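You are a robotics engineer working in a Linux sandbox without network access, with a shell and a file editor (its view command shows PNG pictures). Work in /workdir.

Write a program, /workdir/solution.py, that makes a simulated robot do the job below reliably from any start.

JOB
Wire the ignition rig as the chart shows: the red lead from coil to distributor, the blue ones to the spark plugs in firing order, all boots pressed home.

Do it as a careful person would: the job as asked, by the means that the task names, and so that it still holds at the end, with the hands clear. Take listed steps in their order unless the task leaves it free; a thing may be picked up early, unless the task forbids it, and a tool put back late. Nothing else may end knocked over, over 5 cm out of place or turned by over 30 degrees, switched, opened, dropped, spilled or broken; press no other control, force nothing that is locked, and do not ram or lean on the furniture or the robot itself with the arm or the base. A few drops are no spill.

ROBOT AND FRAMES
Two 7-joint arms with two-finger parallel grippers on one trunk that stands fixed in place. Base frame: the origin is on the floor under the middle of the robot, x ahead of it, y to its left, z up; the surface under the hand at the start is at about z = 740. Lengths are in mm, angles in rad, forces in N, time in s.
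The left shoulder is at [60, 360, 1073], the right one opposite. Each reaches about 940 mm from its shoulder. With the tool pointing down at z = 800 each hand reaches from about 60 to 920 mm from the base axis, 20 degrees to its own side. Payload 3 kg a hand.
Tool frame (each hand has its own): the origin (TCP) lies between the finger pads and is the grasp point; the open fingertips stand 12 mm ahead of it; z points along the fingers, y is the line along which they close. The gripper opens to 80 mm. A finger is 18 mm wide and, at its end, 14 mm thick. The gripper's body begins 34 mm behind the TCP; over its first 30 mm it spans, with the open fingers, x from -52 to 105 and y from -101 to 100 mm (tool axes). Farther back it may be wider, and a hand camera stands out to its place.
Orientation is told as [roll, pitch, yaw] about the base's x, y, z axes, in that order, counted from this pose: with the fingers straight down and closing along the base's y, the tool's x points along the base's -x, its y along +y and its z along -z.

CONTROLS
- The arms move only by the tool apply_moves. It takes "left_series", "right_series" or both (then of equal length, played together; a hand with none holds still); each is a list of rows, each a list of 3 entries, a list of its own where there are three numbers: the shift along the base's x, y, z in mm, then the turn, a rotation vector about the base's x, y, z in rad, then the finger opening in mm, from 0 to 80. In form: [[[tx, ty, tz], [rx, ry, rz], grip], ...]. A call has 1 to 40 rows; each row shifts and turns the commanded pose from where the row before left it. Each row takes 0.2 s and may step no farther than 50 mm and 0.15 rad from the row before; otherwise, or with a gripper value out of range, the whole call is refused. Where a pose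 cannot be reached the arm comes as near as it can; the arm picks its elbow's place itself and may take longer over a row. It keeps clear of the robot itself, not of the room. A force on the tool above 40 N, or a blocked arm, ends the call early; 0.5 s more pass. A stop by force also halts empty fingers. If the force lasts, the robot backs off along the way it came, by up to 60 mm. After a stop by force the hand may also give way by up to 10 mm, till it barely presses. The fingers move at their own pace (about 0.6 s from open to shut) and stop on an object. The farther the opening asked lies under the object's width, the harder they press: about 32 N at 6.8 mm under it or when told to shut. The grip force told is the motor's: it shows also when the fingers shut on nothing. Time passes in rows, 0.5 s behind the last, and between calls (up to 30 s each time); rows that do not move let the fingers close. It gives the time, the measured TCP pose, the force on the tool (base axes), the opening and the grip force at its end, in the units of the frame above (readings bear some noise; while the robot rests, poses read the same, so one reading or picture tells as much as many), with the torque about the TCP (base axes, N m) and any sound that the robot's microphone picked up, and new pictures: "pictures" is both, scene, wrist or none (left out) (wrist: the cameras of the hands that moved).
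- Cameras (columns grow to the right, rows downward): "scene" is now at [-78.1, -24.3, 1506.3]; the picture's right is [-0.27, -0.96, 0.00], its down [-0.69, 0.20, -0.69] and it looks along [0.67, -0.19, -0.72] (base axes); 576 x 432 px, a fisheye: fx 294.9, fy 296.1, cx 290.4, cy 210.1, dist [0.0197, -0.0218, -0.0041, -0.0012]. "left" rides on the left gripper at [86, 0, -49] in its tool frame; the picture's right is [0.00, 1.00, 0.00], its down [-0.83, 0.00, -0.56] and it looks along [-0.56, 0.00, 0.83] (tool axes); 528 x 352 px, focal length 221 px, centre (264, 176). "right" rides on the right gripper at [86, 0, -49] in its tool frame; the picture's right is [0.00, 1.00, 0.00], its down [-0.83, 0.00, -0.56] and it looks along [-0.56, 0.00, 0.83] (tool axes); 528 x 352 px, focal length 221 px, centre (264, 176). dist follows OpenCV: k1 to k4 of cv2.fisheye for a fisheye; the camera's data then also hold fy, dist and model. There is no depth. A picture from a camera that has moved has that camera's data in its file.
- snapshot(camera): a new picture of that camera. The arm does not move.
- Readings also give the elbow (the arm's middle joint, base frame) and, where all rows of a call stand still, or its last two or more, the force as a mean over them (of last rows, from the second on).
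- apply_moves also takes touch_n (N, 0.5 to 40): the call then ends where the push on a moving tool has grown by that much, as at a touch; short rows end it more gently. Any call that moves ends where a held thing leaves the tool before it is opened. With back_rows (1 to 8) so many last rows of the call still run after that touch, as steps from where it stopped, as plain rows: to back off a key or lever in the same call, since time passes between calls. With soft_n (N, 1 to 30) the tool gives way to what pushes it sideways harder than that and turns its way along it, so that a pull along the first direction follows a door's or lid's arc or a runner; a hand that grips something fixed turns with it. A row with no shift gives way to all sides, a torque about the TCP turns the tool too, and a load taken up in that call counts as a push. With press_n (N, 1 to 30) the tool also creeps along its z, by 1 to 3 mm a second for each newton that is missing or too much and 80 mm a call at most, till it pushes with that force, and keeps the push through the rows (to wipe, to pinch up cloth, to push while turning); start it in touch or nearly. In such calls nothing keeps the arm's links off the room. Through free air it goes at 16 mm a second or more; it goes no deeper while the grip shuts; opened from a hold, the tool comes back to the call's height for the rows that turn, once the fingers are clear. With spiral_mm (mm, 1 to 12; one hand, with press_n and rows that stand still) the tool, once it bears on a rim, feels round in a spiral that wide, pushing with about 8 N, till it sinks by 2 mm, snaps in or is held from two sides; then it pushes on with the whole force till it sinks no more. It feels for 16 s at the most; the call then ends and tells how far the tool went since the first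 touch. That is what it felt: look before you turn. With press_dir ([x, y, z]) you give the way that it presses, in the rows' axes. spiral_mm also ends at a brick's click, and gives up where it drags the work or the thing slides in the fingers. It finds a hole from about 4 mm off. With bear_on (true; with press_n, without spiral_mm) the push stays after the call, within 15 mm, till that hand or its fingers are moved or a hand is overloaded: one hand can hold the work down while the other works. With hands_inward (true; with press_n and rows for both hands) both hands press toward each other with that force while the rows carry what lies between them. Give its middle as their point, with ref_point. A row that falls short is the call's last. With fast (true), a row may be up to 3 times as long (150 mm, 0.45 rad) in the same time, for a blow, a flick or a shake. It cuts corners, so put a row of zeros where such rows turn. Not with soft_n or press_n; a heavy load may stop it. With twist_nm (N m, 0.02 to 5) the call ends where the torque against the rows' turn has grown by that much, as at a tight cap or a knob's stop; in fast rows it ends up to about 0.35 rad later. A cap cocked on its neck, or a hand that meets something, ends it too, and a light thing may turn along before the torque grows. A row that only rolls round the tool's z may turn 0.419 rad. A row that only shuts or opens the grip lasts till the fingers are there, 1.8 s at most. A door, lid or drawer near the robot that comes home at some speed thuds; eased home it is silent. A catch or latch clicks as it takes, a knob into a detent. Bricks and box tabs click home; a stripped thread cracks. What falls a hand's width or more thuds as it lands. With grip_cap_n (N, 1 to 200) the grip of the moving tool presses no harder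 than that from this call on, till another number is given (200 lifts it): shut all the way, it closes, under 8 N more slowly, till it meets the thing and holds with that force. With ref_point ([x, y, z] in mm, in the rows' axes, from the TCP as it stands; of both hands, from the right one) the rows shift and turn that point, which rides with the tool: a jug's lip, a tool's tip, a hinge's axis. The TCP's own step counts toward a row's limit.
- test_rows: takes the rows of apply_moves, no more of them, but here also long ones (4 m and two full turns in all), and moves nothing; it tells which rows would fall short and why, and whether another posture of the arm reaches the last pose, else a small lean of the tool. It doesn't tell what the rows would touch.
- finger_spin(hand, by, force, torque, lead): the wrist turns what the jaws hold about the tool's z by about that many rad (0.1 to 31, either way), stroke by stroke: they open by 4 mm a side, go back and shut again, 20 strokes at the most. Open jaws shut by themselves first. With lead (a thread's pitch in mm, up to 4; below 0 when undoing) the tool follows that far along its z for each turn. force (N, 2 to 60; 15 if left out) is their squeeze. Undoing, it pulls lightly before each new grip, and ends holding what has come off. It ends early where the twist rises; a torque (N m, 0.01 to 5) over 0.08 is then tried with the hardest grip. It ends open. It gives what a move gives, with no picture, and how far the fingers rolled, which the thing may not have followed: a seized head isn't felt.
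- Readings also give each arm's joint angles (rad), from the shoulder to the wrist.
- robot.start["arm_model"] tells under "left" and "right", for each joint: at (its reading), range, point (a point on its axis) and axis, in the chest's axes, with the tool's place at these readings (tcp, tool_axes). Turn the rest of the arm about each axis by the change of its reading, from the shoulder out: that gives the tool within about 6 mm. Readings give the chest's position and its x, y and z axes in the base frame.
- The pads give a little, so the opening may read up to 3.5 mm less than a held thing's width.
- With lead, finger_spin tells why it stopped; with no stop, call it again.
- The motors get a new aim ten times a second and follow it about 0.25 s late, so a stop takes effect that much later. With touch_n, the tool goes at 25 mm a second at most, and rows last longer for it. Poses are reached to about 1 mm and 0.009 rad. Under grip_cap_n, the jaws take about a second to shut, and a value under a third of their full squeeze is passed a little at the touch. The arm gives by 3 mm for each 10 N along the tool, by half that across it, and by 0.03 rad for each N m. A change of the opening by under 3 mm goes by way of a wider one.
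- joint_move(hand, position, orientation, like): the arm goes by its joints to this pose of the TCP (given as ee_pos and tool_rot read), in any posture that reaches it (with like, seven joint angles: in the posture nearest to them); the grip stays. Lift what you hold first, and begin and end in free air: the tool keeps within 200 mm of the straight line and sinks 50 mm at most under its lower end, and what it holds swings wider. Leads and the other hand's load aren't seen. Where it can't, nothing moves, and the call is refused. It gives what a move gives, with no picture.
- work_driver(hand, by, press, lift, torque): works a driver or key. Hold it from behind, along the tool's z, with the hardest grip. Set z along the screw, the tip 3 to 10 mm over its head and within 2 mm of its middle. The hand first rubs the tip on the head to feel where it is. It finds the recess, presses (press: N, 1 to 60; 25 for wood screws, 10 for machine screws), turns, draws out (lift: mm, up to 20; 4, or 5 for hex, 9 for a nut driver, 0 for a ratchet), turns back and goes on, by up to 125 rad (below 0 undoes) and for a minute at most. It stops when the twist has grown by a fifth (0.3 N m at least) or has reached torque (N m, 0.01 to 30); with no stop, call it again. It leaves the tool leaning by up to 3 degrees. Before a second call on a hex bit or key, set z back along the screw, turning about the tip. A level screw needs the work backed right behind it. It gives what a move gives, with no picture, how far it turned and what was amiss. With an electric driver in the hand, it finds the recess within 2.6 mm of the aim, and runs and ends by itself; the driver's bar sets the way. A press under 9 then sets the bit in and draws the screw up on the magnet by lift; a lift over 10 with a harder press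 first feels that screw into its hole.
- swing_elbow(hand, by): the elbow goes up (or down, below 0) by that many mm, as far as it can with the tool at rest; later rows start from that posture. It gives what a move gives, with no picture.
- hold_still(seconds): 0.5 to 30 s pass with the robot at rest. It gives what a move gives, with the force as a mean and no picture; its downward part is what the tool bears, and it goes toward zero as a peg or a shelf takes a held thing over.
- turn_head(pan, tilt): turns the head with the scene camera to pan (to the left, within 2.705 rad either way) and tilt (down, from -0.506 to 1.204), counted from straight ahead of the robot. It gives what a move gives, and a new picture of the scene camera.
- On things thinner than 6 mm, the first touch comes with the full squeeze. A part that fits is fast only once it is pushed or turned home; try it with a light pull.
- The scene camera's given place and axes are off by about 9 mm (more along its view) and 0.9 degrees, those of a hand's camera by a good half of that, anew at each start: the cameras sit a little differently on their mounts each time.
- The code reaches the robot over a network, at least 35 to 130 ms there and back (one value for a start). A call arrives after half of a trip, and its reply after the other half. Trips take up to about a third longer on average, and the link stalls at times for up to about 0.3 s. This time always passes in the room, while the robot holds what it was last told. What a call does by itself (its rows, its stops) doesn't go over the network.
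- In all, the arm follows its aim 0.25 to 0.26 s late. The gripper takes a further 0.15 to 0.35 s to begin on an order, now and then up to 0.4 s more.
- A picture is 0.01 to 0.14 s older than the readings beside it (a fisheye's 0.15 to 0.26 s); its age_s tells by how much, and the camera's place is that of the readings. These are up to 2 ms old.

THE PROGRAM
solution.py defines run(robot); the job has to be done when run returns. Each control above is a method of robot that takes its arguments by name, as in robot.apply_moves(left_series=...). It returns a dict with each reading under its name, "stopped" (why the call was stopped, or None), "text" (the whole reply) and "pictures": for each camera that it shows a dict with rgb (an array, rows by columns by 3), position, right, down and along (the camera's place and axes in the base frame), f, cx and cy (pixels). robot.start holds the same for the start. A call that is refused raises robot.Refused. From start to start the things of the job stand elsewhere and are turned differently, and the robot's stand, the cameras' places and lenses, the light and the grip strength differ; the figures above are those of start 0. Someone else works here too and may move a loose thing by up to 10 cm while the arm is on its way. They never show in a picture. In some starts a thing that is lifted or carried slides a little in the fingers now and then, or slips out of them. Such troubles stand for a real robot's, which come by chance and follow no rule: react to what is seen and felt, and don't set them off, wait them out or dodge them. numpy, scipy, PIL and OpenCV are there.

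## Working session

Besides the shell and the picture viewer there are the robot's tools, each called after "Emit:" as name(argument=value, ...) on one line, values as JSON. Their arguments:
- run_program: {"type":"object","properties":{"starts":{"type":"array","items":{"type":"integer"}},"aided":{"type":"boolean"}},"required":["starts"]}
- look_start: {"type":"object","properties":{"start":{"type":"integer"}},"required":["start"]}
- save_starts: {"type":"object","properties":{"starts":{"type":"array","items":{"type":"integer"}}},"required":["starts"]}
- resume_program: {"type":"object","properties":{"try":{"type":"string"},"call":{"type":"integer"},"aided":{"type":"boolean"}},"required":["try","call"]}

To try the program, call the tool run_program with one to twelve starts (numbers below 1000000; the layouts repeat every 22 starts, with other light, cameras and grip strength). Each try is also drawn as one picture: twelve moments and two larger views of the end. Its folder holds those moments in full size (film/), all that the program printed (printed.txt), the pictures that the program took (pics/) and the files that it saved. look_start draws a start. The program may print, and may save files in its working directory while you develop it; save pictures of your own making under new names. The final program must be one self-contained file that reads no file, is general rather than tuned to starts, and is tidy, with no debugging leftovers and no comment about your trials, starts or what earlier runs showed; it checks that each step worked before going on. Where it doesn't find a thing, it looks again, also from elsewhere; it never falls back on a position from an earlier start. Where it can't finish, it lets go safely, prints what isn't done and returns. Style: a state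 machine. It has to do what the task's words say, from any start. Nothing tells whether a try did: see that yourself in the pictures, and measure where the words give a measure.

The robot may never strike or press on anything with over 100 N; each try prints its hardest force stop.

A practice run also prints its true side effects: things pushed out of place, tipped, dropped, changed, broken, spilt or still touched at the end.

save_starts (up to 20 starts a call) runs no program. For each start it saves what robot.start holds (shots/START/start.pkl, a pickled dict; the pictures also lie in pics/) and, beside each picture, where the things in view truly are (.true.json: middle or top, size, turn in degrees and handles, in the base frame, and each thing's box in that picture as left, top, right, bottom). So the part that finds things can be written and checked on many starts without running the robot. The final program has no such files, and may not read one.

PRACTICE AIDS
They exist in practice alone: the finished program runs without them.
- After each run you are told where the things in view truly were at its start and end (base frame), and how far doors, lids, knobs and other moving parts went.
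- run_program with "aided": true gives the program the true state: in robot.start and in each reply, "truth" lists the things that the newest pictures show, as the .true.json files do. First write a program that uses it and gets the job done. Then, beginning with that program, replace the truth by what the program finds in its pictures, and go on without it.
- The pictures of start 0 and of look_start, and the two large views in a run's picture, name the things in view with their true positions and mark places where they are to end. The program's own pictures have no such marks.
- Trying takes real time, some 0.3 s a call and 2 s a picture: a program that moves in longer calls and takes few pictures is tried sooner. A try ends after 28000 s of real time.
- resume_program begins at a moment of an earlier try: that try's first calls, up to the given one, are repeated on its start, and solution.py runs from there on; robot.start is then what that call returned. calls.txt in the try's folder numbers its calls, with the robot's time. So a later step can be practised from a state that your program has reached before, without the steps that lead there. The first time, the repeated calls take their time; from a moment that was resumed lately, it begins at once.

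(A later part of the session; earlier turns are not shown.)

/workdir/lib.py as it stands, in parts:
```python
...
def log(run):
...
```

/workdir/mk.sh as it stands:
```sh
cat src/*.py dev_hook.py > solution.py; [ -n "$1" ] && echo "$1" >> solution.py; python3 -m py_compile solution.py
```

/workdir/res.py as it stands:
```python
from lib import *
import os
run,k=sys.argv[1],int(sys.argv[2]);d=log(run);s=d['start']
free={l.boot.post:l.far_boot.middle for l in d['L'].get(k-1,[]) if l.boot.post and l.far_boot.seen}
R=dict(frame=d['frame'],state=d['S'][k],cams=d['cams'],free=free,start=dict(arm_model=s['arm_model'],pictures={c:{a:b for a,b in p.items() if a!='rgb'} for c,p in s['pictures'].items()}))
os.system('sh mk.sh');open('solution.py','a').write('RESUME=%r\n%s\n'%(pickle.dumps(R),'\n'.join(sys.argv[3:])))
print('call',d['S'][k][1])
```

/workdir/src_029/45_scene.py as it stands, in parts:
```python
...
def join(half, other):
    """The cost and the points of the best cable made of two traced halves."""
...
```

```bash
cd /workdir && cat runs/037_start96/log.txt; cat src/60_errands.py
```

```text
[ 777.7 -178.6  863.9] [[-0.29, 0.52, -0.81], [0.9, 0.42, -0.05], [0.32, -0.74, -0.59]]
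grip 14 13.4 4
[[-1.3 -1.2 -0.2 -0.8 -0.8 -0.5 -1.1  0.2  0.1  0.3  0.8 -0.1  0.1  0.5  0.5  0.   0.5  0.3]
 [-1.9 -1.5 -1.2 -1.8 -1.8 -2.  -1.7 -2.5 -2.  -3.  -2.7 -0.3  0.1 -0.3  0.2 -0.4  0.3 -0.8]
 [ 0.6  1.3  0.6  0.2  0.5 -0.6  0.1 -0.1 -0.6 -0.5 -0.5  0.5  0.   0.7  0.3  1.5  0.5  0.8]]
[2.4 2.3 1.4 2.  2.  2.1 2.  2.5 2.1 3.1 2.9 0.6 0.1 0.9 0.6 1.6 0.8 1.2]
sim 1178 real 24 cpu 0 setbacks 0 errands 11


# ---------------------------------------------------------------- ways to move a lead

HANG = np.array([-88.0, 75.0, -335.0])  # from a boot held level to the lead's free end, where it curls to the left


@dataclass(frozen=True)
class Grip:
    """How a hand holds a rod: it leans back, with its camera toward the rod's end (facing 1) or away from it (-1)."""
    lean: float
    facing: int

    def axes(self, ahead, side=UP):
        side = unit(across(side, ahead))
        x = self.facing * (np.cos(self.lean) * ahead + np.sin(self.lean) * side)
        z = np.sin(self.lean) * ahead - np.cos(self.lean) * side
        return np.column_stack([x, np.cross(z, x), z])


TOWER_GRIP = Grip(0.72, 1)
BOOT_GRIPS = Grip(0.35, 1), Grip(0.2, -1), Grip(0.05, 1), TOWER_GRIP
CABLE_GRIPS = Grip(0.05, 1), Grip(0.05, -1)


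@dataclass
class Hold:
    """A way to grip a lead: by its boot, or by the cable some way `back` from where the boot would be held."""
    lead: Lead
    grip: Grip
    back: float
    pose: Pose
    opening: float
    side: np.ndarray  # from where the fingers come
    swerve: np.ndarray = 0.0  # how far the hand goes aside as it rises

    @classmethod
    def on_boot(cls, lead, grip, side=UP):
        boot = lead.boot
        pose = Pose(boot.behind_mouth(boot.mould.hold) + side * 7.5, grip.axes(boot.axis, side))
        return cls(lead, grip, 0.0, pose.at_height(max(pose.p[2], TABLE + 16)), 2 * boot.mould.radius + 8, side)

    @classmethod
    def on_cable(cls, lead, index, grip):
        pose = Pose(lead.path[index], grip.axes(unit(across(lead.path[index - 2] - lead.path[index + 2], UP))))
        back = lead.boot.mould.length - lead.boot.mould.hold + index * Scene.STEP
        return cls(lead, grip, back, pose.at_height(max(pose.p[2] + 6, TABLE + 13.1)), 19.0, UP)

    @property
    def hang(self):
        """From the hand to the free end of the lifted lead, with x along the part that is held."""
        return HANG * (1, self.lead.curl, 1) if not self.back else np.array([-15, 0, HANG[2] + 0.6 * self.back])

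    def onto(self, post, side=UP):
        """The hand's pose that brings the boot's mouth to the tip of a post."""
        R = self.grip.axes(post.axis, side)
        return Pose(post.tip - R @ self.pose.local(self.lead.boot.mouth), R)

    def lift(self):
        return [self.pose.shifted(self.side * 45 + self.swerve / 2),
                self.pose.shifted(UP * 150 - 100 * across(self.pose.R[:, 2], UP) + self.swerve, 0.45)]

    def hoist(self, goal, hand):
        """The way on which the lead, hanging free, gets to a pose; a wide turn takes the camera round the outside."""
        halfway = self.pose.toward(goal, 0.5).R
        if self.pose.gap(goal)[1] > 2 and halfway[1, 0] * SIDE[hand] < 0:
            halfway = turn(UP * np.pi) @ halfway
        return self.lift() + [Pose(self.lift()[-1].p, halfway).at_height(TABLE - self.hang[2] + 80, 0.7), goal]


@dataclass
class Errand:
    """One pick and place: the hand goes along `legs`, then seats the boot on the post or else lays it down."""
    kind: str
    cost: float
    hand: str
    hold: Hold
    legs: list
    post: Post = None
    parking: dict = field(default_factory=dict)  # for the post on which the lead is left half-wired, its free end's place
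    routes: list = None  # the arm's postures on the two legs of the approach and on the others

    def approach(self):
        above, aslant = self.hold.lift()
        return [[Pose(aslant.p, self.legs[0][:3][-1].R).at_height(CLEAR + 20, 0.7), aslant], [above]]


class Errands:
    """Thinks up errands for the leads as they lie now."""

    # Where a lead's free end waits (x, and y from its post): apart from the others and from the later arches.
    PARKING = {"coil": (-185, -165), "plug 1": (-215, -180), "plug 2": (-285, -185),
               "plug 3": (-245, -180), "plug 4": (-285, -185)}
    # From which sides a hand can come to a tower, in degrees; the way round decides where the lead will arch.
    SIDES = {"centre": (-90, -105), "near left": (90, 105, 75), "far left": (-260, 100, -245, 115),
             "far right": (-95, -110), "near right": (-90, -105)}
    LOOP, SPLAY = 38, 125  # half the width between a laid lead's boots: as a rule, and when it is turned over
    ROLLS = (1.45, 1.2), (1.2, 1.1), (1.0, 1.0)  # of a hand that turns a lead over: as the free end lands, and at last

    def __init__(self, rig, leads, hard, misses):
        self.rig, self.leads, self.hard, self.misses = rig, leads, hard, misses
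        plugged = [lead for lead in leads if lead.boot.post]
        self.rigid = Obstacles([hard.balls] + [lead.boot.balls() for lead in plugged], hard.wall)
        self.eaves = np.vstack([np.zeros((0, 4))] + [lead.balls()[:28] for lead in plugged])

    def others(self, lead):
        return [other.balls() for other in self.leads if lead.far_boot not in (other.boot, other.far_boot)]

    def crowding(self, hold, own=True):
        """How far the hand would push into leads on its way to a hold; endless where it would touch what is fixed."""
        poses = [hold.pose] + subdivide([hold.pose, hold.pose.shifted(hold.side * 20)] + hold.lift(), 21)
        fixed = self.hard if hold.lead.boot.post else self.rigid
        if min(fixed.hand_gap(pose, hold.opening) for pose in poses) < 1.5:
            return np.inf
        mine = hold.lead.balls()
        held = norm(mine[:, :3] - hold.pose.p).argmin()
        mine = mine[own & (np.abs(np.arange(len(mine)) - held) > 7)]
        leads = Obstacles(self.others(hold.lead) + [mine], self.hard.wall)
        pinched = hold.back and leads.tree.query(hold.pose.world([0, 0, 10]))[0] < 14  # along with the cable
        return max(2 - min(leads.hand_gap(pose, hold.opening) for pose in poses), 0) + 10 * pinched

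    def overhang(self, hold):
        """How far a loose boot would knock into the plugs or the coil as it is lifted."""
        boot, rise = hold.lead.boot, hold.lift()[0].p - hold.pose.p
        way = boot.behind_mouth(np.array([4, 20]))[:, None] + np.outer([0.5, 0.75, 1], rise)
        return max(boot.mould.radius + 3 - self.hard.gap(way).min(), 0)

    def tucked(self, lead):
        """How far from its near mouth a lead lies under those that stand out stiffly from their plugs."""
        parts = lead.balls()[:30]
        under = (cdist(parts[:, :2], self.eaves[:, :2]) < parts[:, 3:] + 8) & (parts[:, 2:3] + 5 < self.eaves[:, 2])
        return norm(parts[under.any(1), :3] - lead.boot.mouth).max(initial=0)

    def holds(self, lead, grips, indices=()):
        """The best holds, each with its cost: on a lead's boot with these grips, or on these points of its cable."""
        on_table = self.rig.frame.local(lead.path)[:, 0] > Rig.NEAR_EDGE - 25
        options = [(0.5 * rank, Hold.on_boot(lead, grip)) for rank, grip in enumerate(grips) if lead.boot.seen]
        options += [(2 + index / 10, Hold.on_cable(lead, index, grip))
                    for index in indices if on_table[index] for grip in CABLE_GRIPS]
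        rated = []
        for cost, hold in options:
            cost += sum(3 for miss in self.misses if norm(miss - hold.pose.p) < 10)
            swerving = replace(hold, swerve=-50 * self.rig.ahead)
            straight, aslant = (self.crowding(way) + self.overhang(way) for way in (hold, swerving))
            rated += [(cost + straight, hold)] + [(cost + aslant + 0.5, swerving)] * bool(aslant + 0.5 < straight)
        return sorted((option for option in rated if np.isfinite(option[0])), key=lambda option: option[0])[:7]

    def to_tower(self, lead, name):
        """Errands that seat the lead's near boot on a tower of the distributor."""
        post, start = self.rig.posts[name], np.degrees(angle_about(UP, self.rig.ahead, lead.boot.axis))
        for cost, hold in self.holds(lead, [TOWER_GRIP]):
            for rank, degrees in enumerate(self.SIDES[name]):
                side = self.rig.heading(degrees)
                halfway = hold.grip.axes(unit(self.rig.heading((start + degrees) / 2) - UP))
                way = self.way_to_tower(hold, halfway, hold.onto(post, side), side)
                awkward = 0.3 * rank + 2 * (abs(degrees - start) > 200) + 12 * (self.tucked(lead) > 0)
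                yield Errand("seat", cost + awkward, "left" if side[1] > 0 else "right", hold, [way], post)

    def way_to_tower(self, hold, halfway, goal, side):
        """Comes to the tower from the side, so that leads over it are nudged away and not trapped under the boot."""
        world, ahead = self.rig.frame.world, self.rig.ahead
        if hold.lead.colour == "red":
            way = [hold.lift()[0], Pose(world([-150, -170, 150]), halfway, 0.7), goal.shifted(70 * (side + UP - ahead), 0.45)]
        elif side[1] > 0:
            way = hold.lift() + [Pose(world([-140, 100, 250]), halfway, 0.7), goal.shifted(60 * side + 100 * UP, 0.25)]
        else:
            way = hold.lift() + [Pose(world([-190, -40, 260]), halfway, 0.7), goal.shifted(35 * side + 90 * UP - 50 * ahead, 0.45)]
        return way + [goal.shifted(35 * side + 20 * UP), goal.shifted(10 * UP)]

    def to_plug(self, lead, name):
        """Errands that lift the lead off the table, set its free end down where it is to wait, and seat its near boot."""
        rig, post, hand = self.rig, self.rig.posts[name], "right" if name == "coil" else "left"
        row = (0, rig.frame.local(post.tip)[1], 0)
        for (cost, hold), short in itertools.product(self.holds(lead, BOOT_GRIPS), (0, 25, 50)):
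            goal, parking = hold.onto(post), np.add((*self.PARKING[name], 0), (0, short, 0))
            over = parking - turn(UP * np.radians(-20)) @ hold.hang
            way = [Pose(rig.frame.world(np.add(place, row)), hold.grip.axes(rig.heading(degrees)), slack)
                   for place, degrees, slack in ((over + 60 * UP, -20, 0), (over, -20, 0),
                                                 (over + (0, 55, -110), -20, 0), ((-135, -35, 130), -10, 0))]
            legs = [hold.hoist(way[0], hand), way[1:] + [goal.shifted(40 * (UP - rig.ahead)), goal.shifted(-15 * rig.ahead)]]
            yield Errand("seat", 1.5 * cost + short / 15 + 2 * (hold.grip.facing < 0), hand, hold, legs, post,
                         {name: rig.frame.world(parking + row)})

    def anew(self, lead):
        """Errands that take a boot which is not home on its post, draw it back and seat it again."""
        post = self.rig.posts[lead.boot.post]
        ways = [(TOWER_GRIP, self.rig.heading(degrees)) for degrees in self.SIDES.get(post.name, ())]
        for grip, side in ways or [(grip, UP) for grip in BOOT_GRIPS]:
            hold, hand = Hold.on_boot(lead, grip, side), "right" if post.name == "coil" or side[1] < -0.5 else "left"
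            yield Errand("seat anew", self.crowding(hold), hand, hold, [[hold.pose, hold.onto(post, side)]], post)

    def back_to_plug(self, lead):
        """Errands that put a boot which has come off back on, while the lead's other end stays on its tower."""
        post = self.rig.posts[PARTNER[lead.far_boot.post]]
        for (cost, hold), hand in itertools.product(self.holds(lead, BOOT_GRIPS), SIDE):
            goal = hold.onto(post)
            way = [hold.lift()[0], goal.shifted(40 * (UP - post.axis)), goal.shifted(-15 * post.axis)]
            yield Errand("seat", cost, hand, hold, [way], post)

    def intrusion(self, points):
        """How far points reach into the ground in front of the plugs, over which the wired leads come to lie."""
        x, y, _ = np.moveaxis(self.rig.frame.local(points), -1, 0)
        return (np.interp(x, (-220, -110), (305, 255)) - y).max(-1)

    def slots(self, lead, half_width):
        """Free places for a loose lead, each with its cost: for a blue one far to the left, for the red one right."""
        rig, blue = self.rig, lead.colour == "blue"
        loop = grid(range(-235, 26, 20), np.linspace(-1, 1, 7), [0])
        loop[:, 1] *= np.interp(loop[:, 0], (-200, 0), (self.LOOP, half_width))
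        places = rig.frame.world(grid(range(-110, -9, 25), range(100, 631, 10) if blue else range(-380, -239, 20), [0]))
        R = rig.frame.R @ turn(UP * (0 if blue else -0.3))
        ground = places[:, None] + loop @ R.T
        free = cKDTree(np.vstack(self.others(lead) + [rig.balls])[:, :2]).query(ground[..., :2])[0]
        costs = 0.3 * (np.where(loop[:, 0] > -40, 40, 20) - free).max(1, initial=0)
        x, y, _ = np.moveaxis(rig.frame.local(ground), -1, 0)
        if blue:
            limit = Rig.LEFT_EDGE - (170 if lead.crossed else 45)  # a crossed lead may fall open to either side
            costs += 0.5 * np.maximum(y.max(1) - limit, 0) + 3 * (self.intrusion(ground) > -10) + (limit - y.max(1)) / 150
        else:
            costs += np.hypot(x.mean(1) + 170, y.mean(1) + 240) / 150
        costs -= x.mean(1) / 300
        return [(costs[i], Pose(places[i], R)) for i in np.argsort(costs)[:6]]

    def sprawls(self, lead):
        """Whether a blue lead would leave much more room for the others if it were laid aside anew."""
        return self.slots(lead, self.LOOP)[0][1].p[1] - lead.path[:, 1].min() > self.LOOP + 25

    def to_side(self, lead, purpose="aside"):
        """Errands that lay a loose lead beside the rig. A crossed one only falls open when lifted by its upper leg."""
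        slots, hand = self.slots(lead, self.LOOP), "left" if lead.colour == "blue" else "right"
        for end in (lead, lead.reversed()):
            kind = "uncross %+d" % end.curl if lead.crossed else purpose
            awkward = 5 * end.pinned if lead.crossed else 1.5 * (end is not lead)
            for (cost, hold), (extra, slot) in itertools.product(self.holds(end, BOOT_GRIPS, range(3, 18, 2)), slots):
                skew = 0 if lead.crossed else angle_about(UP, lead.ahead, hold.grip.facing * hold.pose.R[:, 0])
                slot = Pose(slot.world([-hold.back, 0, 0]), slot.R @ turn(UP * np.clip(skew, -0.25, 0.25) * (abs(skew) > 0.12)))
                down = Pose(slot.world([0, -self.LOOP * end.curl, 19]), hold.grip.axes(slot.R[:, 0]))
                over = Pose(slot.world((hold.back - 15, 30 * end.curl, 0) - hold.hang), down.R, 0.25)
                legs = [hold.hoist(over.shifted(UP * 60, 0.25), hand), [over, down.shifted(UP * 40), down]]
                idle = not lead.crossed and norm(down.p - hold.pose.p) < 25
                yield Errand(kind, cost + awkward + extra + 6 * idle, hand, hold, legs)

    def turn_over(self, lead):
        """Errands that lay a blue lead on its other side: the hand rolls it and spreads its legs the other way round."""
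        curl, holds, slots = lead.curl, self.holds(lead, BOOT_GRIPS), self.slots(lead, self.SPLAY)
        for (cost, hold), (extra, slot), rolls in itertools.product(holds, slots, self.ROLLS):
            first, last = (turn(-curl * roll * ahead) @ hold.grip.axes(ahead)
                           for roll, ahead in zip(rolls, (slot.R @ level(-0.6 * curl), slot.R @ level(0.4 * curl))))
            over = Pose(slot.world([-15, -(self.SPLAY + 40) * curl, -HANG[2]]), first, 0.25)
            down = Pose(slot.world([-50, self.SPLAY * curl, 78 * rolls[1]]), last)
            legs = [hold.hoist(over.shifted(UP * 60, 0.25), "left"), [over, down.shifted(UP * 40), down]]
            yield Errand("turn over by %.1f" % rolls[0], cost + extra + 3 * (self.ROLLS[0][0] - rolls[0]), "left", hold, legs)

    def to_free_spot(self, lead):
        """Errands that draw the free end of a half-wired lead to where a leaning hand can take its boot."""
        rig, post, spots = self.rig, lead.far_boot.post, []
        for x, y in grid(range(-265, -139, 25), range(-235, -159, 25)):
            axis = rig.heading(0.3 * x - 8)
            place = rig.frame.world([x, rig.frame.local(rig.posts[post].tip)[1] + y, BLACK.radius])
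            boot = Boot(BLACK, place + BLACK.hold * axis, axis)
            if norm(place - lead.boot.middle) > 25:
                crowding = self.crowding(replace(Hold.on_boot(replace(lead, boot=boot), TOWER_GRIP), opening=40), own=False)
                spots.append((0.5 * crowding + norm(np.subtract((x, y), self.PARKING[post])) / 100, boot))
        spots, tucked = sorted(spots, key=lambda option: option[0])[:4], self.tucked(lead)
        for (cost, hold), (extra, boot), hand in itertools.product(self.holds(lead, CABLE_GRIPS, range(3, 34, 2)), spots, SIDE):
            down = Pose(boot.behind_mouth(BLACK.hold + hold.back) + UP * 14, hold.grip.axes(boot.axis))
            lift = UP * min(60 + hold.back, 290 - hold.back)  # the boot hangs free, and the cable stays slack
            out = hold.pose.shifted(-min(tucked, 90, 215 - hold.back) * hold.grip.facing * hold.pose.R[:, 0])
            cost = 0.6 * cost + extra + (tucked > 0) * np.interp(hold.back - tucked, (-40, 20, 70, 170), (6, 0, 0, 4))
            yield Errand("draw by cable" if hold.back else "draw", cost, hand, hold,
                         [[out.shifted(UP * 40), out.shifted(lift), down.shifted(lift), down]], parking={post: boot.middle})
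```

```bash
cd /workdir && cat src/10_head.py; grep -n "press_n" runs/029_start96/calls.txt | cut -c1-120; grep -n "press_n" runs/029_start107/calls.txt | cut -c1-60;  grep -n "press_n" runs/029_start91/calls.txt | cut -c1-60
```

```text
"""Wires the ignition rig: red lead from coil to distributor, blue leads as the chart shows.

Lengths are in mm, angles in rad, forces in N, all in the robot's base frame unless named otherwise.
"""
import heapq
import itertools
from collections import Counter
from contextlib import suppress
from dataclasses import dataclass, field, replace
from enum import Enum, auto
from functools import cached_property

import cv2
import numpy as np
from scipy.ndimage import gaussian_filter1d
from scipy.optimize import least_squares, linear_sum_assignment
from scipy.spatial import cKDTree
from scipy.spatial.distance import cdist
from scipy.spatial.transform import Rotation

TABLE = 740.0
CLEAR = TABLE + 340  # a hand at this height passes over everything on the table
UP = np.array([0.0, 0.0, 1.0])
SIDE = {"left": 1, "right": -1}


class Setback(Exception):
    """A step did not work; the state machine looks again and tries anew."""


class Refusal(Setback):
    """The robot did not take an order."""


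class Snag(Setback):
    """A hand, or the lead in it, has met something."""


# ---------------------------------------------------------------- geometry

def norm(v):
    return np.linalg.norm(v, axis=-1)


def unit(v):
    v = np.asarray(v, float)
    return v / np.maximum(norm(v), 1e-9)[..., None]


def ramp(value, low, high):
    return np.clip((value - low) / (high - low), 0, 1)


def level(angle):
    """The level direction at this angle from the base's x."""
    return np.array([np.cos(angle), np.sin(angle), 0.0])


def turn(rotvec):
    return Rotation.from_rotvec(rotvec).as_matrix()


def rotvec(matrix):
    return Rotation.from_matrix(matrix).as_rotvec()


def across(v, axis):
    """The part of v at right angles to a unit axis."""
    return v - np.sum(v * axis, -1, keepdims=True) * axis


@dataclass
class Pose:
    """A place and axes. On a route, the hand may pitch by `slack` to suit the arm."""
    p: np.ndarray
    R: np.ndarray
    slack: float = 0.0

    def shifted(self, by, slack=0.0):
        return Pose(self.p + by, self.R, slack)

    def at_height(self, z, slack=0.0):
        return self.shifted(UP * (z - self.p[2]), slack)

    def world(self, local):
        return np.asarray(local) @ self.R.T + self.p

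    def local(self, world):
        return (np.asarray(world) - self.p) @ self.R

    def toward(self, other, share):
        return Pose(self.p + share * (other.p - self.p), turn(share * rotvec(other.R @ self.R.T)) @ self.R,
                    self.slack + share * (other.slack - self.slack))

    def gap(self, other):
        return norm(other.p - self.p), norm(rotvec(other.R @ self.R.T))


def subdivide(poses, step=35, angle=0.2):
    """The poses after the first, with more between them so that no step is longer than given."""
    out = []
    for a, b in zip(poses, poses[1:]):
        shift, swing = a.gap(b)
        n = int(max(shift / step, swing / angle)) + 1
        out += [a.toward(b, (i + 1) / n) for i in range(n)]
    return out


def grid(*ranges):
    return np.stack(np.meshgrid(*ranges, indexing="ij"), -1).reshape(-1, len(ranges)).astype(float)
```

```bash
cd /workdir && sed -n '720,735p' runs/029_start96/calls.txt | cut -c1-160; for s in 96 107 91 94; do echo $s; grep -i "snap" runs/029_start$s/calls.txt | cut -c1-60 | tr '\n' ';'; echo; done; grep -E "^E.*(left|right) (left|right)" runs/029_start{96,107,91,94}/log.txt | cut -c1-130
```

```text
720 1150.0 s joint_move
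721 1152.6 s joint_move
722 1153.9 s joint_move
723 1155.0 s joint_move
724 1156.0 s joint_move
725 1161.0 s apply_moves
726 1162.2 s apply_moves
727 1163.4 s apply_moves
728 1164.8 s joint_move
729 1167.4 s apply_moves
730 1168.6 s joint_move
731 1170.4 s joint_move
732 1171.5 s joint_move
733 1172.5 s joint_move
734 1173.9 s apply_moves
735 1176.1 s joint_move
96
7 12.6 s snapshot;9 15.0 s snapshot;13 22.6 s snapshot;15 24.4 s snapshot;20 33.7 s snapshot;22 35.2 s snapshot;24 36.9 s snapshot;26 38.6 s snapshot;28 40.6 s snapshot;30 42.1 s snapshot;35 50.9 s snapshot;37 52.2 s snapshot;39 54.5 s snapshot;41 56.4 s snapshot;43 58.9 s snapshot;45 61.0 s snapshot;47 62.9 s snapshot;52 72.5 s snapshot;55 77.4 s snapshot;57 79.8 s snapshot;59 82.3 s snapshot;62 86.1 s snapshot;64 89.1 s snapshot;68 96.8 s snapshot;70 99.2 s snapshot;73 103.2 s snapshot;79 118.2 s snapshot;81 119.5 s snapshot;107 160.2 s snapshot;110 165.7 s snapshot;112 168.0 s snapshot;114 170.5 s snapshot;117 174.3 s snapshot;119 177.1 s snapshot;123 183.4 s snapshot;125 185.9 s snapshot;128 190.1 s snapshot;134 205.4 s snapshot;136 206.8 s snapshot;163 249.4 s snapshot;166 253.4 s snapshot;168 255.9 s snapshot;170 258.4 s snapshot;173 262.3 s snapshot;175 265.3 s snapshot;179 271.6 s snapshot;181 274.0 s snapshot;184 278.1 s snapshot;190 294.4 s snapshot;192 295.8 s snapshot;219 338.7 s snapshot;222 342.9 s snapshot;224 345.2 s snapshot;226 347.9 s snapshot;229 351.8 s snapshot;231 355.4 s snapshot;235 363.1 s snapshot;237 366.3 s snapshot;240 370.5 s snapshot;246 385.1 s snapshot;248 386.4 s snapshot;274 426.6 s snapshot;277 431.3 s snapshot;279 433.6 s snapshot;281 436.2 s snapshot;284 440.0 s snapshot;286 442.8 s snapshot;290 449.7 s snapshot;292 452.1 s snapshot;295 456.0 s snapshot;301 469.3 s snapshot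;303 470.7 s snapshot;332 516.6 s snapshot;335 521.5 s snapshot;337 523.8 s snapshot;339 526.3 s snapshot;342 530.1 s snapshot;344 532.9 s snapshot;348 540.6 s snapshot;350 543.0 s snapshot;353 547.1 s snapshot;359 560.5 s snapshot;361 562.6 s snapshot;382 597.8 s snapshot;384 599.5 s snapshot;387 603.6 s snapshot;389 605.9 s snapshot;391 608.4 s snapshot;394 612.1 s snapshot;396 615.0 s snapshot;400 621.9 s snapshot;402 624.1 s snapshot;404 626.5 s snapshot;407 630.7 s snapshot;412 646.7 s snapshot;414 648.2 s snapshot;443 694.1 s snapshot;445 696.7 s snapshot;448 700.7 s snapshot;450 703.0 s snapshot;452 705.6 s snapshot;455 709.5 s snapshot;457 712.3 s snapshot;461 719.5 s snapshot;463 721.6 s snapshot;465 724.1 s snapshot;468 728.8 s snapshot;474 743.8 s snapshot;476 745.3 s snapshot;506 794.0 s snapshot;508 795.7 s snapshot;511 799.7 s snapshot;513 802.0 s snapshot;515 804.6 s snapshot;518 808.4 s snapshot;520 811.2 s snapshot;524 818.9 s snapshot;526 821.2 s snapshot;528 823.7 s snapshot;531 828.5 s snapshot;537 843.1 s snapshot;539 844.5 s snapshot;569 896.3 s snapshot;571 898.1 s snapshot;574 902.1 s snapshot;576 904.5 s snapshot;578 907.0 s snapshot;581 910.8 s snapshot;583 913.6 s snapshot;587 921.3 s snapshot;589 924.2 s snapshot;591 926.7 s snapshot;594 930.6 s snapshot;600 948.0 s snapshot;602 949.4 s snapshot;632 1001.1 s snapshot;634 1003.5 s snapshot;637 1007.6 s snapshot;639 1010.0 s snapshot;644 1019.7 s snapshot;646 1022.6 s snapshot;648 1025.0 s snapshot;651 1028.9 s snapshot;658 1048.7 s snapshot;660 1050.2 s snapshot;683 1087.1 s snapshot;685 1088.8 s snapshot;688 1092.9 s snapshot;690 1095.2 s snapshot;695 1104.3 s snapshot;697 1106.5 s snapshot;699 1109.0 s snapshot;702 1112.9 s snapshot;710 1135.6 s snapshot;712 1137.0 s snapshot;739 1183.1 s snapshot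;741 1184.8 s snapshot;744 1188.9 s snapshot;746 1191.2 s snapshot;751 1200.8 s snapshot;753 1203.8 s snapshot;755 1206.2 s snapshot;758 1210.1 s snapshot;763 1224.5 s snapshot;765 1225.8 s snapshot;790 1264.5 s snapshot;792 1266.2 s snapshot;795 1270.3 s snapshot;797 1272.6 s snapshot;802 1282.2 s snapshot;804 1285.1 s snapshot;806 1287.5 s snapshot;809 1291.6 s snapshot;814 1307.1 s snapshot;816 1308.4 s snapshot;841 1349.6 s snapshot;843 1351.4 s snapshot;846 1355.4 s snapshot;848 1357.7 s snapshot;853 1367.5 s snapshot;855 1369.8 s snapshot;857 1372.3 s snapshot;860 1376.5 s snapshot;
107
7 12.8 s snapshot;9 15.1 s snapshot;13 23.3 s snapshot;15 24.8 s snapshot;20 33.3 s snapshot;22 34.7 s snapshot;24 36.5 s snapshot;26 38.7 s snapshot;28 40.6 s snapshot;30 42.1 s snapshot;32 44.5 s snapshot;37 52.6 s snapshot;39 53.9 s snapshot;41 55.9 s snapshot;43 58.0 s snapshot;45 60.4 s snapshot;47 62.1 s snapshot;49 64.0 s snapshot;54 72.7 s snapshot;56 75.4 s snapshot;58 77.4 s snapshot;60 80.2 s snapshot;62 82.9 s snapshot;64 85.1 s snapshot;68 91.3 s snapshot;70 93.4 s snapshot;72 95.8 s snapshot;78 112.2 s snapshot;80 113.4 s snapshot;108 157.1 s snapshot;110 159.8 s snapshot;112 161.8 s snapshot;114 164.7 s snapshot;116 168.2 s snapshot;118 170.6 s snapshot;122 176.6 s snapshot;124 178.9 s snapshot;126 181.3 s snapshot;131 195.2 s snapshot;133 196.7 s snapshot;160 236.4 s snapshot;162 239.1 s snapshot;164 241.1 s snapshot;166 243.9 s snapshot;168 246.6 s snapshot;170 248.8 s snapshot;174 255.1 s snapshot;176 257.2 s snapshot;178 259.6 s snapshot;184 274.3 s snapshot;186 275.7 s snapshot;212 315.6 s snapshot;214 318.2 s snapshot;216 320.3 s snapshot;218 323.1 s snapshot;220 325.8 s snapshot;222 328.1 s snapshot;226 334.8 s snapshot;228 337.6 s snapshot;230 340.1 s snapshot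;235 352.9 s snapshot;237 354.4 s snapshot;265 398.6 s snapshot;267 401.4 s snapshot;269 403.4 s snapshot;271 406.2 s snapshot;273 408.9 s snapshot;275 411.1 s snapshot;279 417.8 s snapshot;281 420.6 s snapshot;283 423.2 s snapshot;289 436.3 s snapshot;291 437.7 s snapshot;312 476.9 s snapshot;314 478.4 s snapshot;316 481.1 s snapshot;318 483.1 s snapshot;320 485.9 s snapshot;322 488.6 s snapshot;324 490.8 s snapshot;328 497.5 s snapshot;330 499.6 s snapshot;332 501.7 s snapshot;334 504.2 s snapshot;339 515.8 s snapshot;341 517.3 s snapshot;369 561.6 s snapshot;371 563.2 s snapshot;373 565.9 s snapshot;375 567.9 s snapshot;377 570.7 s snapshot;379 573.5 s snapshot;381 575.7 s snapshot;385 582.9 s snapshot;387 585.8 s snapshot;389 587.9 s snapshot;391 590.5 s snapshot;397 605.9 s snapshot;399 607.5 s snapshot;429 657.6 s snapshot;431 660.0 s snapshot;433 662.6 s snapshot;435 665.4 s snapshot;437 668.4 s snapshot;439 671.1 s snapshot;441 673.5 s snapshot;445 680.7 s snapshot;447 683.0 s snapshot;449 685.1 s snapshot;451 688.3 s snapshot;457 703.9 s snapshot;459 705.4 s snapshot;489 758.3 s snapshot;491 759.9 s snapshot;493 762.6 s snapshot;495 764.6 s snapshot;497 767.4 s snapshot;499 770.1 s snapshot;501 772.5 s snapshot;505 779.6 s snapshot;507 781.7 s snapshot;509 783.9 s snapshot;511 787.1 s snapshot;517 803.1 s snapshot;519 804.6 s snapshot;548 851.5 s snapshot;550 853.0 s snapshot;552 855.7 s snapshot;554 857.9 s snapshot;559 867.2 s snapshot;561 869.3 s snapshot;563 871.4 s snapshot;565 874.0 s snapshot;571 890.9 s snapshot;574 894.0 s snapshot;597 933.3 s snapshot;599 934.9 s snapshot;601 937.7 s snapshot;603 939.7 s snapshot;608 949.5 s snapshot;610 952.3 s snapshot;612 954.6 s snapshot;614 957.1 s snapshot;622 975.9 s snapshot;624 977.9 s snapshot;648 1019.3 s snapshot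;650 1020.9 s snapshot;652 1023.6 s snapshot;654 1025.6 s snapshot;659 1034.6 s snapshot;661 1036.7 s snapshot;663 1038.8 s snapshot;665 1041.3 s snapshot;670 1054.8 s snapshot;672 1056.0 s snapshot;697 1093.7 s snapshot;699 1095.5 s snapshot;701 1098.1 s snapshot;703 1100.2 s snapshot;708 1109.2 s snapshot;710 1112.0 s snapshot;712 1114.2 s snapshot;714 1116.6 s snapshot;719 1129.2 s snapshot;721 1130.5 s snapshot;746 1171.8 s snapshot;748 1173.4 s snapshot;750 1176.2 s snapshot;752 1179.0 s snapshot;757 1188.1 s snapshot;759 1191.0 s snapshot;761 1193.2 s snapshot;763 1195.6 s snapshot;
91
7 12.4 s snapshot;9 14.7 s snapshot;13 22.3 s snapshot;15 23.8 s snapshot;20 32.0 s snapshot;22 33.4 s snapshot;24 35.2 s snapshot;26 37.2 s snapshot;28 39.3 s snapshot;30 40.8 s snapshot;32 43.1 s snapshot;36 50.2 s snapshot;38 51.6 s snapshot;40 53.5 s snapshot;42 55.4 s snapshot;44 57.5 s snapshot;46 59.0 s snapshot;48 61.3 s snapshot;52 68.8 s snapshot;54 71.3 s snapshot;56 73.4 s snapshot;58 75.8 s snapshot;60 78.1 s snapshot;62 80.3 s snapshot;66 87.2 s snapshot;68 90.1 s snapshot;70 92.6 s snapshot;76 107.3 s snapshot;78 108.6 s snapshot;106 151.1 s snapshot;108 153.8 s snapshot;110 155.9 s snapshot;112 159.0 s snapshot;114 161.4 s snapshot;116 163.7 s snapshot;120 170.6 s snapshot;122 173.5 s snapshot;124 176.2 s snapshot;129 191.9 s snapshot;131 193.3 s snapshot;148 217.9 s snapshot;150 220.5 s snapshot;152 222.6 s snapshot;154 224.9 s snapshot;156 227.3 s snapshot;158 229.5 s snapshot;162 236.4 s snapshot;164 239.3 s snapshot;166 241.8 s snapshot;171 258.5 s snapshot;173 260.0 s snapshot;200 301.3 s snapshot;202 304.0 s snapshot;204 306.1 s snapshot;206 308.4 s snapshot;208 310.8 s snapshot;210 313.2 s snapshot;214 320.1 s snapshot;216 322.2 s snapshot;218 324.7 s snapshot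;223 341.3 s snapshot;225 343.9 s snapshot;252 386.3 s snapshot;254 388.9 s snapshot;256 391.7 s snapshot;258 394.2 s snapshot;260 396.6 s snapshot;262 399.5 s snapshot;266 406.6 s snapshot;268 409.4 s snapshot;270 411.9 s snapshot;275 424.4 s snapshot;277 425.9 s snapshot;306 470.6 s snapshot;308 473.1 s snapshot;310 475.9 s snapshot;312 478.4 s snapshot;314 480.8 s snapshot;316 483.0 s snapshot;320 490.0 s snapshot;322 492.3 s snapshot;324 495.6 s snapshot;330 509.9 s snapshot;332 511.4 s snapshot;368 583.5 s snapshot;370 586.1 s snapshot;372 588.3 s snapshot;374 591.4 s snapshot;376 593.9 s snapshot;378 596.1 s snapshot;382 603.0 s snapshot;384 605.2 s snapshot;386 607.8 s snapshot;392 623.7 s snapshot;394 625.2 s snapshot;416 666.2 s snapshot;418 667.8 s snapshot;420 671.1 s snapshot;422 673.2 s snapshot;424 675.5 s snapshot;426 677.9 s snapshot;428 680.1 s snapshot;432 687.3 s snapshot;434 690.2 s snapshot;436 692.3 s snapshot;438 694.8 s snapshot;444 708.4 s snapshot;446 709.9 s snapshot;474 757.0 s snapshot;476 758.6 s snapshot;478 761.9 s snapshot;480 764.0 s snapshot;482 766.3 s snapshot;484 768.9 s snapshot;486 771.1 s snapshot;490 777.7 s snapshot;492 779.8 s snapshot;494 782.1 s snapshot;496 784.6 s snapshot;502 800.7 s snapshot;504 802.3 s snapshot;534 850.4 s snapshot;536 852.0 s snapshot;538 855.3 s snapshot;540 857.4 s snapshot;542 859.7 s snapshot;544 862.1 s snapshot;546 864.3 s snapshot;550 871.1 s snapshot;552 873.2 s snapshot;554 875.3 s snapshot;556 877.8 s snapshot;562 893.1 s snapshot;564 894.6 s snapshot;593 943.9 s snapshot;595 945.5 s snapshot;597 948.1 s snapshot;599 950.3 s snapshot;601 952.7 s snapshot;603 955.1 s snapshot;605 957.4 s snapshot;609 964.1 s snapshot;611 966.3 s snapshot;613 968.4 s snapshot;615 970.9 s snapshot;621 987.4 s snapshot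;623 988.9 s snapshot;654 1039.3 s snapshot;656 1041.0 s snapshot;658 1043.5 s snapshot;660 1045.6 s snapshot;665 1053.9 s snapshot;667 1056.0 s snapshot;669 1058.1 s snapshot;671 1060.6 s snapshot;679 1082.4 s snapshot;681 1084.2 s snapshot;706 1128.0 s snapshot;708 1129.7 s snapshot;710 1132.9 s snapshot;712 1135.0 s snapshot;717 1143.3 s snapshot;719 1145.4 s snapshot;721 1147.5 s snapshot;723 1150.0 s snapshot;731 1169.0 s snapshot;733 1171.0 s snapshot;757 1213.8 s snapshot;759 1215.5 s snapshot;761 1218.7 s snapshot;763 1220.9 s snapshot;768 1229.3 s snapshot;770 1231.4 s snapshot;772 1233.5 s snapshot;774 1236.0 s snapshot;779 1250.1 s snapshot;781 1251.4 s snapshot;806 1294.0 s snapshot;808 1295.6 s snapshot;810 1298.9 s snapshot;812 1301.2 s snapshot;817 1309.6 s snapshot;819 1311.7 s snapshot;821 1313.8 s snapshot;823 1316.3 s snapshot;828 1331.4 s snapshot;830 1333.0 s snapshot;855 1365.2 s snapshot;857 1366.8 s snapshot;859 1370.1 s snapshot;861 1372.2 s snapshot;866 1380.5 s snapshot;868 1382.6 s snapshot;870 1384.8 s snapshot;872 1387.4 s snapshot;877 1402.9 s snapshot;879 1404.1 s snapshot;903 1441.8 s snapshot;905 1443.5 s snapshot;907 1446.7 s snapshot;909 1449.0 s snapshot;914 1457.6 s snapshot;916 1459.7 s snapshot;918 1461.8 s snapshot;920 1464.3 s snapshot;
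94
7 12.2 s snapshot;9 14.5 s snapshot;13 21.8 s snapshot;15 23.4 s snapshot;20 31.6 s snapshot;22 33.0 s snapshot;24 34.8 s snapshot;26 36.9 s snapshot;28 39.2 s snapshot;30 40.8 s snapshot;32 43.1 s snapshot;36 49.5 s snapshot;38 50.8 s snapshot;40 52.6 s snapshot;42 54.9 s snapshot;44 56.8 s snapshot;46 58.5 s snapshot;48 61.0 s snapshot;52 67.4 s snapshot;54 69.6 s snapshot;56 71.4 s snapshot;58 73.7 s snapshot;60 75.8 s snapshot;62 77.8 s snapshot;65 81.8 s snapshot;67 83.8 s snapshot;69 86.2 s snapshot;75 103.9 s snapshot;77 105.4 s snapshot;103 145.6 s snapshot;105 148.5 s snapshot;107 151.1 s snapshot;109 154.0 s snapshot;111 156.3 s snapshot;113 158.3 s snapshot;116 163.2 s snapshot;118 165.9 s snapshot;120 168.5 s snapshot;125 183.6 s snapshot;127 185.1 s snapshot;154 227.6 s snapshot;156 229.8 s snapshot;158 231.7 s snapshot;160 234.1 s snapshot;162 236.2 s snapshot;164 238.4 s snapshot;167 243.2 s snapshot;169 245.9 s snapshot;171 248.3 s snapshot;176 263.9 s snapshot;178 265.8 s snapshot;204 304.6 s snapshot;206 307.0 s snapshot;208 308.9 s snapshot;210 311.3 s snapshot;212 313.5 s snapshot;214 315.6 s snapshot;217 320.4 s snapshot;219 323.1 s snapshot;221 325.6 s snapshot;226 339.8 s snapshot;228 341.4 s snapshot;253 378.5 s snapshot;255 380.9 s snapshot;257 382.8 s snapshot;259 385.1 s snapshot;261 387.2 s snapshot;263 389.3 s snapshot;266 394.1 s snapshot;268 396.1 s snapshot;270 399.3 s snapshot;274 409.1 s snapshot;276 411.4 s snapshot;278 414.1 s snapshot;280 415.5 s snapshot;283 420.8 s snapshot;285 423.2 s snapshot;291 441.3 s snapshot;293 442.5 s snapshot;319 481.9 s snapshot;321 484.3 s snapshot;323 486.8 s snapshot;325 489.8 s snapshot;327 492.0 s snapshot;329 493.9 s snapshot;332 498.7 s snapshot;334 501.4 s snapshot;336 504.0 s snapshot;340 514.7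 s snapshot;342 516.3 s snapshot;344 519.6 s snapshot;346 521.1 s snapshot;349 526.3 s snapshot;351 528.7 s snapshot;356 546.1 s snapshot;358 547.6 s snapshot;386 591.9 s snapshot;388 594.3 s snapshot;390 596.8 s snapshot;392 599.8 s snapshot;394 602.0 s snapshot;396 604.0 s snapshot;399 608.8 s snapshot;401 610.8 s snapshot;403 614.0 s snapshot;409 628.6 s snapshot;411 630.4 s snapshot;432 666.3 s snapshot;434 668.7 s snapshot;436 670.9 s snapshot;438 672.8 s snapshot;440 675.0 s snapshot;442 677.2 s snapshot;444 679.3 s snapshot;448 685.5 s snapshot;450 687.7 s snapshot;452 690.4 s snapshot;454 692.8 s snapshot;459 705.1 s snapshot;461 706.8 s snapshot;489 758.0 s snapshot;491 759.6 s snapshot;493 761.9 s snapshot;495 764.4 s snapshot;497 767.4 s snapshot;499 769.6 s snapshot;501 771.5 s snapshot;505 777.2 s snapshot;507 779.9 s snapshot;509 781.9 s snapshot;511 784.3 s snapshot;517 800.1 s snapshot;519 801.8 s snapshot;548 848.3 s snapshot;550 850.0 s snapshot;552 852.2 s snapshot;554 853.9 s snapshot;556 856.1 s snapshot;558 858.3 s snapshot;560 860.3 s snapshot;564 866.4 s snapshot;566 869.1 s snapshot;568 871.8 s snapshot;570 874.4 s snapshot;576 889.7 s snapshot;578 891.7 s snapshot;607 939.0 s snapshot;609 940.6 s snapshot;611 942.8 s snapshot;613 945.4 s snapshot;615 948.3 s snapshot;617 950.7 s snapshot;619 952.7 s snapshot;623 958.8 s snapshot;625 961.6 s snapshot;627 963.5 s snapshot;629 966.0 s snapshot;635 984.4 s snapshot;637 985.6 s snapshot;668 1035.5 s snapshot;670 1037.2 s snapshot;672 1039.4 s snapshot;674 1041.2 s snapshot;678 1048.5 s snapshot;680 1051.2 s snapshot;682 1053.2 s snapshot;684 1055.7 s snapshot;691 1076.0 s snapshot;694 1080.8 s snapshot;803 1194.3 s snapshot;805 1196.0 s snapshot;807 1198.2 s snapshot;809 1200.2 s snapshot;813 1206.8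 s snapshot;815 1208.8 s snapshot;817 1210.8 s snapshot;819 1213.2 s snapshot;828 1233.6 s snapshot;830 1235.2 s snapshot;854 1277.6 s snapshot;856 1279.4 s snapshot;858 1282.3 s snapshot;860 1284.3 s snapshot;864 1290.9 s snapshot;866 1292.9 s snapshot;868 1295.0 s snapshot;870 1297.4 s snapshot;875 1311.6 s snapshot;877 1312.8 s snapshot;902 1350.3 s snapshot;904 1352.0 s snapshot;906 1354.2 s snapshot;908 1356.2 s snapshot;912 1362.7 s snapshot;914 1364.7 s snapshot;916 1366.8 s snapshot;918 1369.2 s snapshot;924 1385.9 s snapshot;926 1387.1 s snapshot;950 1424.5 s snapshot;952 1426.2 s snapshot;954 1428.4 s snapshot;956 1430.2 s snapshot;960 1436.9 s snapshot;962 1438.8 s snapshot;964 1440.8 s snapshot;966 1443.2 s snapshot;
runs/029_start96/log.txt:E11 seat near left left grip 0.72 back 0 cost 0.0 from [-215, 95, 19] to [-22, 30, 149] cpu 0
runs/029_start96/log.txt:E12 seat far left left grip 0.72 back 0 cost 0.9 from [-260, 2, 24] to [19, 29, 150] cpu 1
runs/029_start96/log.txt:E13 seat far right right grip 0.72 back 0 cost 0.5 from [-273, -44, 17] to [22, -30, 149] cpu 0
runs/029_start96/log.txt:E14 seat near right right grip 0.72 back 0 cost 7.3 from [-264, 49, 16] to [-22, -30, 149] cpu 1
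runs/029_start107/log.txt:E10 seat near left left grip 0.72 back 0 cost 0.0 from [-232, 93, 20] to [-22, 30, 150] cpu 1
runs/029_start107/log.txt:E11 seat far left left grip 0.72 back 0 cost 0.0 from [-269, 8, 24] to [21, 30, 149] cpu 1
runs/029_start107/log.txt:E12 seat far right right grip 0.72 back 0 cost 0.0 from [-270, -45, 16] to [22, -30, 149] cpu 0
runs/029_start107/log.txt:E13 seat near right right grip 0.72 back 0 cost 2.1 from [-259, 49, 16] to [-22, -30, 149] cpu 0
runs/029_start91/log.txt:E12 seat near left left grip 0.72 back 0 cost 6.1 from [-212, 96, 18] to [-20, 30, 149] cpu 2
runs/029_start91/log.txt:E13 seat far left left grip 0.72 back 0 cost 5.3 from [-230, 6, 17] to [21, 30, 149] cpu 1
runs/029_start91/log.txt:E14 seat far right right grip 0.72 back 0 cost 0.5 from [-270, -48, 17] to [22, -30, 149] cpu 0
runs/029_start91/log.txt:E16 seat near right right grip 0.72 back 0 cost 0.5 from [-282, 69, 17] to [-22, -30, 149] cpu 0
runs/029_start94/log.txt:E12 seat near left left grip 0.72 back 0 cost 1.2 from [-213, 93, 18] to [-22, 30, 149] cpu 2
runs/029_start94/log.txt:E13 seat far left left grip 0.72 back 0 cost 2.3 from [-243, 7, 16] to [21, 30, 149] cpu 1
runs/029_start94/log.txt:E14 seat far right right grip 0.72 back 0 cost 0.5 from [-271, -46, 16] to [22, -30, 149] cpu 0
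runs/029_start94/log.txt:E15 seat near right right grip 0.72 back 0 cost 15.2 from [-238, 57, 16] to [-22, -30, 149] cpu 1
```

```bash
cd /workdir && cat > pc.py <<'E'
import sys,re
for run in sys.argv[1:]:
    C={int(l.split()[0]):l.split()[3] for l in open('runs/%s/calls.txt'%run) if l[0].isdigit()}
    last=None;o=[]
    for l in open('runs/%s/log.txt'%run):
        m=re.match(r'E(\d+) seat ((near|far) \w+|centre)',l)
        if m: last=(int(m[1]),m[2])
        m=re.match(r'\s+S(\d+) #(\d+)',l)
        if m and last:
            n=int(m[2])
            while not (C[n-1]=='joint_move' and all(C[n+i]=='apply_moves' for i in range(3))): n-=1
            o.append('%s k%d call %d'%(last[1],last[0]-1,n));last=None
    print(run,'; '.join(o))
E
python pc.py 029_start{96,107,91,94,89,99}; export OMP_NUM_THREADS=1; python res.py 029_start96 10 "$(cat pre6.txt)" "AWAY='[(-35*z,4),14,(35*UP-95*across(z,UP)+22*level(0),9),(90*UP,6)]'"
```

```text
029_start96 centre k5 call 372; near left k10 call 673; far left k11 call 725; far right k12 call 779; near right k13 call 830
029_start107 centre k4 call 302; near left k9 call 587; far left k10 call 638; far right k11 call 686; near right k12 call 735
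029_start91 centre k5 call 357; centre k6 call 406; near left k11 call 695; far left k12 call 747; far right k13 call 795; near right k15 call 892
029_start94 centre k6 call 422; near left k11 call 793; far left k12 call 844; far right k13 call 891; near right k14 call 939
029_start89 centre k7 call 446; near left k12 call 734; far left k13 call 786; far right k14 call 834; near right k15 call 882
029_start99 centre k9 call 548; near left k14 call 843; far left k15 call 896; far right k16 call 944; near right k17 call 994
call 629
```

Emit:
resume_program(try="029_start96", call=673)

```text
start 96: the program ran to its end; ended at 1090 s after 21 calls; force stops 0; side effects: none; picture: runs/038_start96/film.png
truly, at the start (base frame, mm): blue ignition lead middle [608.0, 83.0, 744.0]; black tower boot middle [738.0, 126.0, 749.0], turned -58.0 degrees; orange plug boot middle [697.0, 178.0, 748.0], turned -58.0 degrees; blue ignition lead middle [420.0, -117.0, 744.0]; black tower boot middle [557.0, -143.0, 749.0], turned -87.0 degrees; orange plug boot middle [539.0, -54.0, 753.0], turned -76.0 degrees; blue ignition lead middle [520.0, -63.0, 746.0]; black tower boot middle [634.0, -136.0, 749.0], turned -110.0 degrees; orange plug boot middle [649.0, -81.0, 748.0], turned -111.0 degrees; blue ignition lead middle [529.0, -206.0, 744.0]; black tower boot middle [650.0, -269.0, 749.0], turned -104.0 degrees; orange plug boot middle [659.0, -204.0, 748.0], turned -104.0 degrees; red ignition lead middle [630.0, -393.0, 744.0]; black tower boot middle [728.0, -484.0, 749.0], turned -119.0 degrees; black tower boot middle [759.0, -426.0, 749.0], turned -119.0 degrees
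truly, at the end (base frame, mm): blue ignition lead middle [638.0, -64.0, 867.0]; black tower boot middle [734.0, -186.0, 861.0], turned -7.0 degrees; orange plug boot middle [710.0, 65.0, 785.0], turned -89.0 degrees; blue ignition lead middle [533.0, 6.0, 755.0]; black tower boot middle [492.0, -163.0, 749.0], turned -178.0 degrees; orange plug boot middle [710.0, 19.0, 785.0], turned -90.0 degrees; blue ignition lead middle [530.0, -87.0, 757.0]; black tower boot middle [484.0, -256.0, 749.0], turned -178.0 degrees; orange plug boot middle [710.0, -73.0, 785.0], turned -90.0 degrees; blue ignition lead middle [532.0, -40.0, 763.0]; black tower boot middle [498.0, -208.0, 759.0], turned -175.0 degrees; orange plug boot middle [710.0, -27.0, 785.0], turned -90.0 degrees; red ignition lead middle [650.0, -243.0, 864.0]; black tower boot middle [757.0, -210.0, 860.0], turned 176.0 degrees; black tower boot middle [717.0, -330.0, 785.0], turned -91.0 degrees; wiring chart middle [942.0, -53.0, 873.0], turned -93.0 degrees
[0.3 0.8 0.5 1.1 0.2 0.2 1.  0.7 0.7 1.6 0.4 0.8 0.7 1.  0.9 1.4 0.9 0.6 0.5 0.7]
sim 1090 real 11 cpu 1 setbacks 0 errands 10
```

```bash
cd /workdir && export OMP_NUM_THREADS=1; python res.py 029_start96 11 "$(cat pre6.txt)" "AWAY='[(-35*z,4),14,(35*UP-95*across(z,UP)-8*level(0),9),(90*UP,6)]'"
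```

```text
call 680
```

Emit:
resume_program(try="029_start96", call=725)

```text
start 96: the program ran to its end; ended at 1179 s after 21 calls; force stops 0; side effects: none; picture: runs/039_start96/film.png
truly, at the start (base frame, mm): blue ignition lead middle [608.0, 83.0, 744.0]; black tower boot middle [738.0, 126.0, 749.0], turned -58.0 degrees; orange plug boot middle [697.0, 178.0, 748.0], turned -58.0 degrees; blue ignition lead middle [420.0, -117.0, 744.0]; black tower boot middle [557.0, -143.0, 749.0], turned -87.0 degrees; orange plug boot middle [539.0, -54.0, 753.0], turned -76.0 degrees; blue ignition lead middle [520.0, -63.0, 746.0]; black tower boot middle [634.0, -136.0, 749.0], turned -110.0 degrees; orange plug boot middle [649.0, -81.0, 748.0], turned -111.0 degrees; blue ignition lead middle [529.0, -206.0, 744.0]; black tower boot middle [650.0, -269.0, 749.0], turned -104.0 degrees; orange plug boot middle [659.0, -204.0, 748.0], turned -104.0 degrees; red ignition lead middle [630.0, -393.0, 744.0]; black tower boot middle [728.0, -484.0, 749.0], turned -119.0 degrees; black tower boot middle [759.0, -426.0, 749.0], turned -119.0 degrees
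truly, at the end (base frame, mm): blue ignition lead middle [642.0, -90.0, 843.0]; black tower boot middle [734.0, -187.0, 860.0], turned -6.0 degrees; orange plug boot middle [710.0, 65.0, 785.0], turned -88.0 degrees; blue ignition lead middle [533.0, 6.0, 755.0]; black tower boot middle [493.0, -163.0, 749.0], turned -178.0 degrees; orange plug boot middle [710.0, 19.0, 785.0], turned -90.0 degrees; blue ignition lead middle [530.0, -87.0, 757.0]; black tower boot middle [484.0, -256.0, 749.0], turned -178.0 degrees; orange plug boot middle [710.0, -73.0, 785.0], turned -90.0 degrees; blue ignition lead middle [681.0, -108.0, 852.0]; black tower boot middle [779.0, -186.0, 861.0], turned 25.0 degrees; orange plug boot middle [710.0, -27.0, 785.0], turned -90.0 degrees; red ignition lead middle [647.0, -247.0, 864.0]; black tower boot middle [756.0, -210.0, 861.0], turned 179.0 degrees; black tower boot middle [717.0, -330.0, 785.0], turned -91.0 degrees; wiring chart middle [942.0, -53.0, 873.0], turned -93.0 degrees
[2.5 2.2 1.9 2.  2.1 3.  1.  2.4 2.8 3.8 3.7 3.7 0.9 0.5 1.3 0.7 1.1 1.  0.8 0.9]
sim 1179 real 17 cpu 0 setbacks 0 errands 11
```

```bash
cd /workdir && export OMP_NUM_THREADS=1; python res.py 029_start96 12 "$(cat pre6.txt)" "AWAY='[(-35*z,4),14,(35*UP-95*across(z,UP)-8*level(0),9),(90*UP,6)]'" "HAND='right'"
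```

```text
call 736
```

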